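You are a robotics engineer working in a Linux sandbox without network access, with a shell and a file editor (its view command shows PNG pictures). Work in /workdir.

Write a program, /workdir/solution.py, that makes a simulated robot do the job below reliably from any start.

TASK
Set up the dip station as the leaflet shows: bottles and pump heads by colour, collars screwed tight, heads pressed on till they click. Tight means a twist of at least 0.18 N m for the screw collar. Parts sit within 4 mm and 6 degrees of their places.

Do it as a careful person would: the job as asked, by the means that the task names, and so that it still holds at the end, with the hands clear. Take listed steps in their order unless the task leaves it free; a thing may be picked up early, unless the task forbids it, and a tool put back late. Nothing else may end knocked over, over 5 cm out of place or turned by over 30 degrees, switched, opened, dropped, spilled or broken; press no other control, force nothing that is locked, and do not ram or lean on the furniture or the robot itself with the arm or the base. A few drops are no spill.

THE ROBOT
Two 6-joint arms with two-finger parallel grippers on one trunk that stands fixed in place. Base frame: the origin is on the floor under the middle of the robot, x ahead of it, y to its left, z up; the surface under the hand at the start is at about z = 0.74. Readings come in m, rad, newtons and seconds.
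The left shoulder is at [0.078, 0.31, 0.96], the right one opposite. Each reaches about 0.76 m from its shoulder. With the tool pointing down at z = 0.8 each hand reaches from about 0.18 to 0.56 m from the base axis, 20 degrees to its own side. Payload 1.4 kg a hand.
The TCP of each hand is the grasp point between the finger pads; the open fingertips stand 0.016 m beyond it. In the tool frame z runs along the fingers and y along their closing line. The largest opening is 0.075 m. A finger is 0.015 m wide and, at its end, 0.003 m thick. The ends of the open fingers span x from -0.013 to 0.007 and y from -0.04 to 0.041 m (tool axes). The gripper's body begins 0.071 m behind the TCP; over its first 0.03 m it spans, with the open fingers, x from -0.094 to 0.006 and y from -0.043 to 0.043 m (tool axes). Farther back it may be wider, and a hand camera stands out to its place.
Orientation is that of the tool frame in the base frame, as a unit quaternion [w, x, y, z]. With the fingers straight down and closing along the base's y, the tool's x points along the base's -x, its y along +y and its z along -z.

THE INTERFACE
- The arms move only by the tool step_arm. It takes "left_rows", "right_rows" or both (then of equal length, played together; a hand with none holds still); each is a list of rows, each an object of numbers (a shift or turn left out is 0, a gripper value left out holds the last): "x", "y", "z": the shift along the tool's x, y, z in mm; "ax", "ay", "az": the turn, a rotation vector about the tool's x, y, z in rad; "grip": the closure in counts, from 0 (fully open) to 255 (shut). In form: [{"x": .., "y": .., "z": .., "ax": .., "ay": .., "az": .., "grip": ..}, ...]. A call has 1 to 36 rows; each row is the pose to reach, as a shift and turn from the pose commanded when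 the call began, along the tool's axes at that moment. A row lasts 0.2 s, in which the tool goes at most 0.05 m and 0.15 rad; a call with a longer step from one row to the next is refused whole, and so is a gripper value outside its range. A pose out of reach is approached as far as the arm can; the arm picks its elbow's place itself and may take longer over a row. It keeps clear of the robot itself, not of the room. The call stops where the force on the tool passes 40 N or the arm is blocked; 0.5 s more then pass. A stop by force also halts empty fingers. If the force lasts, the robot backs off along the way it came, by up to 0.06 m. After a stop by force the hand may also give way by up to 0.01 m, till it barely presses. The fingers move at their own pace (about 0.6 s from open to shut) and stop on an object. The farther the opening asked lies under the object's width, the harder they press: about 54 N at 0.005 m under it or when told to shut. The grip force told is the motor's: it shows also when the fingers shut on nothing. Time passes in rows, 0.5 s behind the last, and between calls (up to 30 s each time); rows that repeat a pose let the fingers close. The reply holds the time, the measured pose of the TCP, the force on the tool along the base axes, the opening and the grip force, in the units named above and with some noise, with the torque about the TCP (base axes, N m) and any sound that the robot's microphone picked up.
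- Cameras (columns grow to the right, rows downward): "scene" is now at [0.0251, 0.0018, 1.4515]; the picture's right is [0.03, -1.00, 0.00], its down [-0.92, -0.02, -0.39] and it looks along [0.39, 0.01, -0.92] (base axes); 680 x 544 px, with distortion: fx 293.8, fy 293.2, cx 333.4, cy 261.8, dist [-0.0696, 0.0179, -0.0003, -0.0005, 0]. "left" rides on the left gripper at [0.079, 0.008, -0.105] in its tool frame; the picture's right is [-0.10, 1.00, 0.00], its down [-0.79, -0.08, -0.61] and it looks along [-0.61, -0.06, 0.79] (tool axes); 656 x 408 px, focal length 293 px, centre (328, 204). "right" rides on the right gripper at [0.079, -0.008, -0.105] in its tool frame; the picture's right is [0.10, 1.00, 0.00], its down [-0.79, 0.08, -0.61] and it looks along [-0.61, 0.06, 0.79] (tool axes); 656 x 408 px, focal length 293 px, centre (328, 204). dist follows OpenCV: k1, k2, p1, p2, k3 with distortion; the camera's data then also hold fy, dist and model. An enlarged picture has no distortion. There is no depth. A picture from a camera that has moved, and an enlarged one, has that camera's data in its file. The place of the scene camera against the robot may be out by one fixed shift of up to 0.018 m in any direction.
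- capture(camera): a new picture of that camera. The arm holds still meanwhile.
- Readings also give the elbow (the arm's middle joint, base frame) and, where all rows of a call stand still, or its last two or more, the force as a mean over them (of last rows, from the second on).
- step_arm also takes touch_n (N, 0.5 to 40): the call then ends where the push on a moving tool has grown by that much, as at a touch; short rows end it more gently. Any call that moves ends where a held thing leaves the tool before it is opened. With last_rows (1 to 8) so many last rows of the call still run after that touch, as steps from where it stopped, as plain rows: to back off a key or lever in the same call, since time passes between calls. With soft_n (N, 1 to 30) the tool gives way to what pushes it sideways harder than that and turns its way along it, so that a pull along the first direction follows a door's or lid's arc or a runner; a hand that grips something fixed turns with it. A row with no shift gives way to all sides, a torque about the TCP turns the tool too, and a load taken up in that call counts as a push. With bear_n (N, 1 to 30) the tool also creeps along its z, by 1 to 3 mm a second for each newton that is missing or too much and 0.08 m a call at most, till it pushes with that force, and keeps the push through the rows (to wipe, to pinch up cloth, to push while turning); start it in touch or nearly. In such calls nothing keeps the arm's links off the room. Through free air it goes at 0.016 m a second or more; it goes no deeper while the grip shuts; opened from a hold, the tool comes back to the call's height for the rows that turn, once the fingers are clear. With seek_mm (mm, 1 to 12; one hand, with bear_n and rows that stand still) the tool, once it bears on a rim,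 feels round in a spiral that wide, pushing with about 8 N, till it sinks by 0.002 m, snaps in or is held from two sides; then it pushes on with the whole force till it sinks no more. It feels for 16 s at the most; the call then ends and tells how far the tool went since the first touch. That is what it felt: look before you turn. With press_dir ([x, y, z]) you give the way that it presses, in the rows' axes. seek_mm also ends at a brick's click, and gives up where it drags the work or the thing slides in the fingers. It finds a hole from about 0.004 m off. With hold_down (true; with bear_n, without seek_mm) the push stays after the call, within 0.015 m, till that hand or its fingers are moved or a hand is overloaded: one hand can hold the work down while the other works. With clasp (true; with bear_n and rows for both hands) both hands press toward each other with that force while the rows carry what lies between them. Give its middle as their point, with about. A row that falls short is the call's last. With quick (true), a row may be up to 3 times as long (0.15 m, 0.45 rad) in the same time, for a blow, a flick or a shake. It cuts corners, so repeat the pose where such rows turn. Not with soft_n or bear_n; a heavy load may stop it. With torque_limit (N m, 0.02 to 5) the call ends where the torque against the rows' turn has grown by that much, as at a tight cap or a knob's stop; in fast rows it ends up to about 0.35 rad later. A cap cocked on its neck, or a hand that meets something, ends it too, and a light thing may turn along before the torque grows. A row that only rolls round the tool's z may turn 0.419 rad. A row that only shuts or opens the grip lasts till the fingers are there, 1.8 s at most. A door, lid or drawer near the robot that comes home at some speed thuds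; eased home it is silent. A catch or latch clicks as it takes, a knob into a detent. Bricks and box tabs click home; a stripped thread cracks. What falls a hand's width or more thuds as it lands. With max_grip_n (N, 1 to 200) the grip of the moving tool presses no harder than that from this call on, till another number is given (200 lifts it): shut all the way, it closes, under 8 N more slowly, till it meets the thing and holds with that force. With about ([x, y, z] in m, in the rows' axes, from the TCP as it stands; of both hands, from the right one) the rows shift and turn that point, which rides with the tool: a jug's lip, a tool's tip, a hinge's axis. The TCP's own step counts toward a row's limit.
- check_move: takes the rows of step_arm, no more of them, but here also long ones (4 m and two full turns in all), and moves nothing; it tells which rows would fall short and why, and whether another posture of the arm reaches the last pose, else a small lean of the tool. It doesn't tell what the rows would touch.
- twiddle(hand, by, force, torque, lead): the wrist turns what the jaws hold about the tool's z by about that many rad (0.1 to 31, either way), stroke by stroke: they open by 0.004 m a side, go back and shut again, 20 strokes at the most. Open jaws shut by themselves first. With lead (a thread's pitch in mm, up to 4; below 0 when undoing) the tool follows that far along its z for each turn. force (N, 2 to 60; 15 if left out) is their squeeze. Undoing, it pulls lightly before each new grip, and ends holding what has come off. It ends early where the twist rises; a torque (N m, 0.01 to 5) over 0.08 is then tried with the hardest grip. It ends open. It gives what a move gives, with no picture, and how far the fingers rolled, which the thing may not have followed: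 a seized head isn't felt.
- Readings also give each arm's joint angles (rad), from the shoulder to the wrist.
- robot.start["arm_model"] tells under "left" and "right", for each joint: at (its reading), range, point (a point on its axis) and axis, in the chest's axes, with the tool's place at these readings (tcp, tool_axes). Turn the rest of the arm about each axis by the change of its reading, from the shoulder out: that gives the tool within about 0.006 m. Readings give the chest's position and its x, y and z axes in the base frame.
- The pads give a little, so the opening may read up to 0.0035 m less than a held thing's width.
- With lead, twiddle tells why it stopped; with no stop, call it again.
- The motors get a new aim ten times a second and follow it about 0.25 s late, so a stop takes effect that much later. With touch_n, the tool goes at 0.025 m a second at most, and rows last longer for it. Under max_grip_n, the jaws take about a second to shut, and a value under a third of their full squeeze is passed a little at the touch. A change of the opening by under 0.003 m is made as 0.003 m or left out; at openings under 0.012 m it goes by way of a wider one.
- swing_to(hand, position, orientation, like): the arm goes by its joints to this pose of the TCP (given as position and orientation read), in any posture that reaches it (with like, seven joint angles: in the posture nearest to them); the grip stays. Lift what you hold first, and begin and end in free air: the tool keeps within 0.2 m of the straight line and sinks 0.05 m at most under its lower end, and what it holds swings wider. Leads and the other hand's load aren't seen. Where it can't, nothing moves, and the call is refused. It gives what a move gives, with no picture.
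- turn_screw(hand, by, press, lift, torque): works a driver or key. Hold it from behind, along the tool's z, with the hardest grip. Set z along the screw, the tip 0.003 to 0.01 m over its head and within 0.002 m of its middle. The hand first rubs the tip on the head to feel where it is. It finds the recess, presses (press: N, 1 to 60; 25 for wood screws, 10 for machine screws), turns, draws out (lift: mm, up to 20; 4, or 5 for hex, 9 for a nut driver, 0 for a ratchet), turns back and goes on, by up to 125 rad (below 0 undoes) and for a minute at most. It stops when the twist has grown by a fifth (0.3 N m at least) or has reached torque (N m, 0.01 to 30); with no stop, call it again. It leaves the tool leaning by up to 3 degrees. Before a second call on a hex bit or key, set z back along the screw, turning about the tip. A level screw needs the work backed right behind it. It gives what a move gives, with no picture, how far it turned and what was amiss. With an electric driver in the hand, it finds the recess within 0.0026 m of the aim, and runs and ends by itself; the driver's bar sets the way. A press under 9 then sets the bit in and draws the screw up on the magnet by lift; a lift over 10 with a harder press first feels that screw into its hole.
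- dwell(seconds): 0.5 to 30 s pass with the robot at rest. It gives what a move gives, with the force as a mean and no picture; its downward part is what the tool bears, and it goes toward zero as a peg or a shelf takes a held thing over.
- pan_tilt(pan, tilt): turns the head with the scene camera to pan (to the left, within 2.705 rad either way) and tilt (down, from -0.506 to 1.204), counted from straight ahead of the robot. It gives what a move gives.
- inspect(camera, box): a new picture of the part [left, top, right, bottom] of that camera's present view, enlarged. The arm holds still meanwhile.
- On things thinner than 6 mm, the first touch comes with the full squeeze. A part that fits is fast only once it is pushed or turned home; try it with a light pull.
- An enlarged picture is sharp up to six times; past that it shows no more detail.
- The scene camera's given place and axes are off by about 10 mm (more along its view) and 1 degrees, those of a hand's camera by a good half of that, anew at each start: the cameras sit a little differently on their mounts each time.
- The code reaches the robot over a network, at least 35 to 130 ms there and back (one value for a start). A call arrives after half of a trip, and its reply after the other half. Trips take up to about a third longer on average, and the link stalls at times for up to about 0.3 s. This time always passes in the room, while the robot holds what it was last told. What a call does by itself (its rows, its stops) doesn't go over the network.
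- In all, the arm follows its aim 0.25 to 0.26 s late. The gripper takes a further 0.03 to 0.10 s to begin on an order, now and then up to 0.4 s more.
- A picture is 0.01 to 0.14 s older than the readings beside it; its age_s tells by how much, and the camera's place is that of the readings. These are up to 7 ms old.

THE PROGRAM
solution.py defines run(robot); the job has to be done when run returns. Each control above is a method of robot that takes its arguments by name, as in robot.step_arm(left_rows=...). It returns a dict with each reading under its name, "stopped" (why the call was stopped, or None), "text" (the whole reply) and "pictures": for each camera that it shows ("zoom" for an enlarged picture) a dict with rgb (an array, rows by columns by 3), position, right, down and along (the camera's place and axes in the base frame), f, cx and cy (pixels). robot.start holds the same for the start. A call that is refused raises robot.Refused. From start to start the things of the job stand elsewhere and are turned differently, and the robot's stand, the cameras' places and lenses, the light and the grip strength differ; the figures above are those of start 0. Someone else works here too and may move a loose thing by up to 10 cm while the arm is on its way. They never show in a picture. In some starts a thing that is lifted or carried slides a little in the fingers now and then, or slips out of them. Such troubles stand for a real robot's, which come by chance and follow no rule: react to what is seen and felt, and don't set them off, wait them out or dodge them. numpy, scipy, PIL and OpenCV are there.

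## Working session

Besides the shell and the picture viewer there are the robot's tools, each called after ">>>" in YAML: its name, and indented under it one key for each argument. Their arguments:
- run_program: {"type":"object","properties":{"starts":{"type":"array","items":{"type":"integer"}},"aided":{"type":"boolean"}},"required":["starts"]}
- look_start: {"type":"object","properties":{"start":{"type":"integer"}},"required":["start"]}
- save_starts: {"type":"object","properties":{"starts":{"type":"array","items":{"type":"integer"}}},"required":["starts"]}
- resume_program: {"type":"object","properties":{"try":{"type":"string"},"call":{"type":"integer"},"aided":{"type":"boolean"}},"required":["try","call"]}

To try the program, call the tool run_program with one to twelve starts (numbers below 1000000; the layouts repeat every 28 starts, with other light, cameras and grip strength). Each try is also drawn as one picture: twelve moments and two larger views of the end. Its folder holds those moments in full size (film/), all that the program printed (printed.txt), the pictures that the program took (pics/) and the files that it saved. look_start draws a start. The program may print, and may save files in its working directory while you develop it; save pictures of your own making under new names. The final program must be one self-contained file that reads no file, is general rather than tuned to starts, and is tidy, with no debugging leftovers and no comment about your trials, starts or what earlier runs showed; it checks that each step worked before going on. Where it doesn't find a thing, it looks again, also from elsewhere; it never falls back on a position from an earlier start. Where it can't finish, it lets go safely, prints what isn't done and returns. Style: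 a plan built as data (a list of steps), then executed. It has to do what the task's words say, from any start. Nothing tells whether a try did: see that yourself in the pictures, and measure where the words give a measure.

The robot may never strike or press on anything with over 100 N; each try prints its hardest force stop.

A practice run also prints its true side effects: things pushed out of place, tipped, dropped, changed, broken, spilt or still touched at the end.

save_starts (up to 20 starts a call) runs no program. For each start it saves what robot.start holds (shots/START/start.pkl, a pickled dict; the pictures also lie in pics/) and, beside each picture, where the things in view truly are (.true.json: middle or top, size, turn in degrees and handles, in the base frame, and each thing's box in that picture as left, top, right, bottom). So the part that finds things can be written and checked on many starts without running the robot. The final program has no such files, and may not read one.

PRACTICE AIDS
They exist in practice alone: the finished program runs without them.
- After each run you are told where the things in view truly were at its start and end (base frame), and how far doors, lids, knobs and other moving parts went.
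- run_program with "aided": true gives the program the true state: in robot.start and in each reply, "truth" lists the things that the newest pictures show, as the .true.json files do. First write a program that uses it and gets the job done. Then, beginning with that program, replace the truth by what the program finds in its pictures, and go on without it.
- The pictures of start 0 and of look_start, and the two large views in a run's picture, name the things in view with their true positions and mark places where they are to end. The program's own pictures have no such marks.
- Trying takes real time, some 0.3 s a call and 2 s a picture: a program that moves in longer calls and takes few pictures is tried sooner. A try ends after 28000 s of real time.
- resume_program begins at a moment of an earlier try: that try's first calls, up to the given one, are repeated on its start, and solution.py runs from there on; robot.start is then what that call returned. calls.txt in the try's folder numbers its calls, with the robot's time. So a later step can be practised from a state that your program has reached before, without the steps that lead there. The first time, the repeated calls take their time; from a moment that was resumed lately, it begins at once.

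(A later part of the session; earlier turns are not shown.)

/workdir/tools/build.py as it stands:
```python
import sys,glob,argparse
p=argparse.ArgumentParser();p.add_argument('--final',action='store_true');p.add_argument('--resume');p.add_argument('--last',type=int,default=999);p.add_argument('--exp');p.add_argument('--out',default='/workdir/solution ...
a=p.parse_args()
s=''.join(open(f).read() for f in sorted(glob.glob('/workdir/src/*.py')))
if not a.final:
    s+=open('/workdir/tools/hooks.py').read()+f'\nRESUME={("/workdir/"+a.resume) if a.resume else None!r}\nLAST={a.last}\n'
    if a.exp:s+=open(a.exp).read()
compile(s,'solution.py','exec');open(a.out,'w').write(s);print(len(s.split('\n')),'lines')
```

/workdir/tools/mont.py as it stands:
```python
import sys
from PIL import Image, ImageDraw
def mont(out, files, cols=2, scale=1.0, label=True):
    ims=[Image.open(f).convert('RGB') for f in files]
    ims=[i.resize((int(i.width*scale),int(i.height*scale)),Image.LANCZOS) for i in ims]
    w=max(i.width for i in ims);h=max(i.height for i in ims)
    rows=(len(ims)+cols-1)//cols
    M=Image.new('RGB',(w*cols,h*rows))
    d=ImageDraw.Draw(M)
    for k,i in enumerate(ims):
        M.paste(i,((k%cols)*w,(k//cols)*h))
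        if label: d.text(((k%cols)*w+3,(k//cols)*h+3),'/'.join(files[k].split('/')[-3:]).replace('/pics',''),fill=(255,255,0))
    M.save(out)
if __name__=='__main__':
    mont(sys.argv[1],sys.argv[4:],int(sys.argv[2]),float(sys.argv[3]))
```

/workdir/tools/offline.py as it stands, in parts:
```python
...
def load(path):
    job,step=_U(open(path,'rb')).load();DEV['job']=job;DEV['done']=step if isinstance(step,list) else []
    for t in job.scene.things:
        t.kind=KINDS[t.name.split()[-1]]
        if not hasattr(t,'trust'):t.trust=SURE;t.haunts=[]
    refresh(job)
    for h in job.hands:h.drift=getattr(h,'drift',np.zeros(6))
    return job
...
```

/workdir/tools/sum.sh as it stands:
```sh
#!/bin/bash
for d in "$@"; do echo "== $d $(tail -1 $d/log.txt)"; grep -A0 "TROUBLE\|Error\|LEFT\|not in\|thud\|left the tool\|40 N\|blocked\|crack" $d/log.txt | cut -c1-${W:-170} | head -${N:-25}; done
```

>>> run_program:
  starts: [65,66,67,68,69,84]
  aided: true

```text
start 65: the program ran to its end; ended at 1628 s after 916 calls; force stops 0; side effects: none; picture: runs/053_start65/film.png
truly, at the start (base frame, m): drip pan middle [0.354, 0.173, 0.752], turned -53.0 degrees; red dip bottle middle [0.654, 0.244, 0.801], turned -97.0 degrees; yellow dip bottle middle [0.555, 0.226, 0.801], turned -95.0 degrees; pump middle [0.628, -0.3, 0.826], turned -90.0 degrees; green dip bottle middle [0.478, 0.392, 0.801], turned -93.0 degrees; pump middle [0.628, -0.36, 0.826], turned -90.0 degrees; screw collar middle [0.55, -0.21, 0.749], turned -69.0 degrees; red pump head middle [0.379, -0.275, 0.752], turned 165.0 degrees; screw collar middle [0.487, -0.268, 0.749], turned -110.0 degrees; yellow pump head middle [0.385, -0.371, 0.752], turned 166.0 degrees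; screw collar middle [0.529, -0.39, 0.749], turned -117.0 degrees; green pump head middle [0.368, -0.087, 0.752], turned -158.0 degrees
truly, at the end (base frame, m): drip pan middle [0.54, 0.0, 0.758], turned -90.0 degrees; red dip bottle middle [0.608, 0.085, 0.807], turned -90.0 degrees; pump middle [0.607, 0.085, 0.834], turned -63.0 degrees; yellow dip bottle middle [0.607, -0.001, 0.807], turned -90.0 degrees; pump middle [0.608, 0.0, 0.834], turned -58.0 degrees; green dip bottle middle [0.607, -0.085, 0.807], turned -90.0 degrees; pump middle [0.608, -0.085, 0.834], turned -63.0 degrees; screw collar middle [0.607, -0.085, 0.865], turned -79.0 degrees; red pump head middle [0.591, 0.085, 0.913], turned -90.0 degrees; screw collar middle [0.608, 0.085, 0.865], turned -74.0 degrees; yellow pump head middle [0.591, 0.0, 0.912], turned -91.0 degrees; screw collar middle [0.607, -0.001, 0.865], turned -124.0 degrees; green pump head middle [0.592, -0.085, 0.912], turned -90.0 degrees; leaflet middle [0.808, 0.234, 0.873], turned -87.0 degrees
left: 0

start 66: the program ran to its end; ended at 1640 s after 908 calls; force stops 0; side effects: none; picture: runs/053_start66/film.png
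truly, at the start (base frame, m): drip pan middle [0.373, 0.218, 0.752], turned -81.0 degrees; red dip bottle middle [0.559, 0.298, 0.801], turned -63.0 degrees; pump middle [0.628, -0.24, 0.826], turned -90.0 degrees; yellow dip bottle middle [0.558, 0.22, 0.801], turned -109.0 degrees; pump middle [0.628, -0.3, 0.826], turned -90.0 degrees; green dip bottle middle [0.562, 0.388, 0.801], turned -51.0 degrees; pump middle [0.628, -0.36, 0.826], turned -90.0 degrees; screw collar middle [0.561, -0.197, 0.749], turned -98.0 degrees; red pump head middle [0.354, -0.232, 0.752], turned 154.0 degrees; screw collar middle [0.495, -0.24, 0.749], turned -83.0 degrees; yellow pump head middle [0.433, -0.397, 0.752], turned -158.0 degrees; screw collar middle [0.565, -0.381, 0.749], turned -83.0 degrees; green pump head middle [0.37, -0.076, 0.752], turned 161.0 degrees
truly, at the end (base frame, m): drip pan middle [0.54, -0.001, 0.758], turned -90.0 degrees; red dip bottle middle [0.608, 0.085, 0.807], turned -90.0 degrees; pump middle [0.607, 0.085, 0.834], turned -79.0 degrees; yellow dip bottle middle [0.608, 0.0, 0.807], turned -90.0 degrees; pump middle [0.607, 0.0, 0.834], turned -63.0 degrees; green dip bottle middle [0.608, -0.085, 0.807], turned -91.0 degrees; pump middle [0.608, -0.085, 0.834], turned -68.0 degrees; screw collar middle [0.608, -0.085, 0.865], turned -117.0 degrees; red pump head middle [0.591, 0.085, 0.912], turned -90.0 degrees; screw collar middle [0.608, 0.085, 0.865], turned -66.0 degrees; yellow pump head middle [0.591, 0.0, 0.913], turned -90.0 degrees; screw collar middle [0.608, 0.0, 0.865], turned -44.0 degrees; green pump head middle [0.591, -0.084, 0.912], turned -90.0 degrees; leaflet middle [0.818, 0.313, 0.873], turned -76.0 degrees
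left: 0

start 67: the program ran to its end; ended at 1758 s after 1043 calls; force stops 0; side effects: none; picture: runs/053_start67/film.png
truly, at the start (base frame, m): drip pan middle [0.38, 0.155, 0.752], turned -111.0 degrees; red dip bottle middle [0.549, 0.307, 0.801], turned -85.0 degrees; pump middle [0.628, -0.24, 0.826], turned -90.0 degrees; yellow dip bottle middle [0.52, 0.197, 0.801], turned -68.0 degrees; pump middle [0.628, -0.3, 0.826], turned -90.0 degrees; green dip bottle middle [0.528, 0.406, 0.801], turned -94.0 degrees; pump middle [0.628, -0.36, 0.826], turned -90.0 degrees; screw collar middle [0.564, -0.197, 0.749], turned -89.0 degrees; red pump head middle [0.329, -0.153, 0.752], turned -157.0 degrees; screw collar middle [0.522, -0.27, 0.749], turned -61.0 degrees; yellow pump head middle [0.423, -0.325, 0.752], turned -150.0 degrees; screw collar middle [0.564, -0.337, 0.749], turned -123.0 degrees; green pump head middle [0.393, -0.118, 0.752], turned 163.0 degrees
truly, at the end (base frame, m): drip pan middle [0.539, -0.001, 0.758], turned -90.0 degrees; red dip bottle middle [0.608, 0.085, 0.807], turned -90.0 degrees; pump middle [0.608, 0.085, 0.834], turned -46.0 degrees; yellow dip bottle middle [0.607, -0.001, 0.807], turned -90.0 degrees; pump middle [0.608, 0.0, 0.834], turned -54.0 degrees; green dip bottle middle [0.608, -0.085, 0.807], turned 180.0 degrees; pump middle [0.608, -0.085, 0.834], turned -46.0 degrees; screw collar middle [0.608, -0.085, 0.865], turned -107.0 degrees; red pump head middle [0.591, 0.085, 0.912], turned -90.0 degrees; screw collar middle [0.607, -0.001, 0.865], turned -29.0 degrees; yellow pump head middle [0.591, -0.001, 0.913], turned -89.0 degrees; screw collar middle [0.608,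 0.085, 0.865], turned -119.0 degrees; green pump head middle [0.592, -0.085, 0.912], turned -90.0 degrees; leaflet middle [0.792, 0.294, 0.873], turned -75.0 degrees
put the right bottle into its pocket: the green bottle slipped out of the fingers
left: 0

start 68: the program ran to its end; ended at 1805 s after 1032 calls; force stops 0; side effects: none; picture: runs/053_start68/film.png
truly, at the start (base frame, m): drip pan middle [0.344, 0.112, 0.752], turned -91.0 degrees; red dip bottle middle [0.638, 0.336, 0.801], turned -51.0 degrees; pump middle [0.628, -0.24, 0.826], turned -90.0 degrees; yellow dip bottle middle [0.561, 0.243, 0.801], turned -113.0 degrees; pump middle [0.628, -0.3, 0.826], turned -90.0 degrees; green dip bottle middle [0.464, 0.388, 0.801], turned -109.0 degrees; pump middle [0.628, -0.36, 0.826], turned -90.0 degrees; screw collar middle [0.568, -0.208, 0.749], turned -113.0 degrees; red pump head middle [0.363, -0.163, 0.752], turned -177.0 degrees; screw collar middle [0.492, -0.256, 0.749], turned -78.0 degrees; yellow pump head middle [0.331, -0.291, 0.752], turned 166.0 degrees; screw collar middle [0.495, -0.33, 0.749], turned -87.0 degrees; green pump head middle [0.427, -0.072, 0.752], turned 169.0 degrees
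truly, at the end (base frame, m): drip pan middle [0.54, 0.0, 0.758], turned -90.0 degrees; red dip bottle middle [0.608, 0.085, 0.807], turned -90.0 degrees; pump middle [0.608, 0.085, 0.834], turned -74.0 degrees; yellow dip bottle middle [0.608, 0.0, 0.807], turned -91.0 degrees; pump middle [0.608, 0.0, 0.834], turned -51.0 degrees; green dip bottle middle [0.608, -0.085, 0.807], turned -90.0 degrees; pump middle [0.608, -0.085, 0.834], turned -54.0 degrees; screw collar middle [0.608, 0.0, 0.865], turned -125.0 degrees; red pump head middle [0.591, 0.084, 0.912], turned -90.0 degrees; screw collar middle [0.608, -0.085, 0.865], turned -83.0 degrees; yellow pump head middle [0.591, 0.0, 0.912], turned -90.0 degrees; screw collar middle [0.608, 0.085, 0.865], turned -46.0 degrees; green pump head middle [0.592, -0.085, 0.913], turned -90.0 degrees
put the drip pan into its recess: the pan slid in the fingers
the pan slipped out of the fingers
put a pump into the left bottle: the pump slipped out of the fingers
left: 0

start 69: the program ran to its end; ended at 1882 s after 1172 calls; force stops 1, the hardest at 40 N; side effects: none; picture: runs/053_start69/film.png
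truly, at the start (base frame, m): drip pan middle [0.356, 0.122, 0.752], turned -89.0 degrees; red dip bottle middle [0.56, 0.301, 0.801], turned -75.0 degrees; pump middle [0.628, -0.24, 0.826], turned -90.0 degrees; yellow dip bottle middle [0.526, 0.2, 0.801], turned -102.0 degrees; pump middle [0.628, -0.3, 0.826], turned -90.0 degrees; green dip bottle middle [0.53, 0.391, 0.801], turned -41.0 degrees; pump middle [0.628, -0.36, 0.826], turned -90.0 degrees; screw collar middle [0.505, -0.184, 0.749], turned -93.0 degrees; red pump head middle [0.353, -0.21, 0.752], turned 154.0 degrees; screw collar middle [0.561, -0.274, 0.749], turned -81.0 degrees; yellow pump head middle [0.518, -0.444, 0.752], turned -149.0 degrees; screw collar middle [0.512, -0.351, 0.749], turned -72.0 degrees; green pump head middle [0.437, -0.119, 0.752], turned -178.0 degrees
truly, at the end (base frame, m): drip pan middle [0.539, -0.001, 0.758], turned -90.0 degrees; red dip bottle middle [0.608, 0.085, 0.807], turned -90.0 degrees; pump middle [0.608, 0.085, 0.834], turned -43.0 degrees; yellow dip bottle middle [0.607, 0.0, 0.807], turned -90.0 degrees; pump middle [0.607, 0.0, 0.834], turned -75.0 degrees; green dip bottle middle [0.608, -0.085, 0.807], turned -90.0 degrees; pump middle [0.609, -0.085, 0.834], turned -56.0 degrees; screw collar middle [0.608, -0.085, 0.865], turned -112.0 degrees; red pump head middle [0.438, 0.121, 0.752], turned 118.0 degrees; screw collar middle [0.607, 0.0, 0.865], turned -77.0 degrees; yellow pump head middle [0.591, 0.0, 0.912], turned -90.0 degrees; screw collar middle [0.608, 0.085, 0.865], turned -25.0 degrees; green pump head middle [0.592, -0.085, 0.913], turned -90.0 degrees; leaflet middle [0.776, 0.281, 0.873], turned -93.0 degrees
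press the head onto the left pump: the red head isn't where it was
press the head onto the left pump: the red head doesn't show in the fingers as it was taken
press the head onto the left pump: the red head doesn't show in the fingers as it was taken
press the head onto the left pump: the red head doesn't show in the fingers as it was taken
press the head onto the left pump: the red head doesn't show in the fingers as it was taken
press the head onto the left pump: the red head doesn't show in the fingers as it was taken
press the head onto the left pump: the red head doesn't show in the fingers as it was taken
left: 5

start 84: the program ran to its end; ended at 1360 s after 839 calls; force stops 3, the hardest at 40 N; side effects: none; picture: runs/053_start84/film.png
truly, at the start (base frame, m): drip pan middle [0.38, 0.172, 0.752], turned -61.0 degrees; red dip bottle middle [0.68, 0.226, 0.801], turned -93.0 degrees; pump middle [0.628, -0.24, 0.826], turned -90.0 degrees; yellow dip bottle middle [0.525, 0.213, 0.801], turned -97.0 degrees; pump middle [0.628, -0.3, 0.826], turned -90.0 degrees; green dip bottle middle [0.627, 0.407, 0.801], turned -46.0 degrees; pump middle [0.628, -0.36, 0.826], turned -90.0 degrees; screw collar middle [0.56, -0.216, 0.749], turned -94.0 degrees; red pump head middle [0.343, -0.15, 0.752], turned 172.0 degrees; screw collar middle [0.484, -0.251, 0.749], turned -95.0 degrees; yellow pump head middle [0.335, -0.29, 0.752], turned -168.0 degrees; screw collar middle [0.56, -0.371, 0.749], turned -85.0 degrees; green pump head middle [0.42, -0.017, 0.752], turned -151.0 degrees
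truly, at the end (base frame, m): drip pan middle [0.54, -0.001, 0.758], turned -90.0 degrees; red dip bottle middle [0.608, 0.085, 0.807], turned -91.0 degrees; pump middle [0.608, 0.085, 0.834], turned -88.0 degrees; yellow dip bottle middle [0.608, 0.0, 0.807], turned -90.0 degrees; pump middle [0.608, -0.001, 0.834], turned -64.0 degrees; green dip bottle middle [0.549, -0.083, 0.8], turned -90.0 degrees; pump middle [0.521, -0.083, 0.785], turned -160.0 degrees; screw collar middle [0.491, -0.083, 0.774], turned -26.0 degrees; red pump head middle [0.343, -0.15, 0.752], turned 172.0 degrees; screw collar middle [0.608, 0.085, 0.865], turned -73.0 degrees; yellow pump head middle [0.335, -0.29, 0.752], turned -168.0 degrees; screw collar middle [0.608, 0.0, 0.865], turned -69.0 degrees; green pump head middle [0.42, -0.017, 0.752], turned -151.0 degrees
screw a collar onto the right bottle: the right hand ran into something
screw a collar onto the right bottle: the fingers missed a collar
screw a collar onto the right bottle: the fingers missed a collar
screw a collar onto the right bottle: the fingers missed a collar
screw a collar onto the right bottle: the fingers missed a collar
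screw a collar onto the right bottle: the fingers missed a collar
screw a collar onto the right bottle: the fingers missed a collar
left: 8
```

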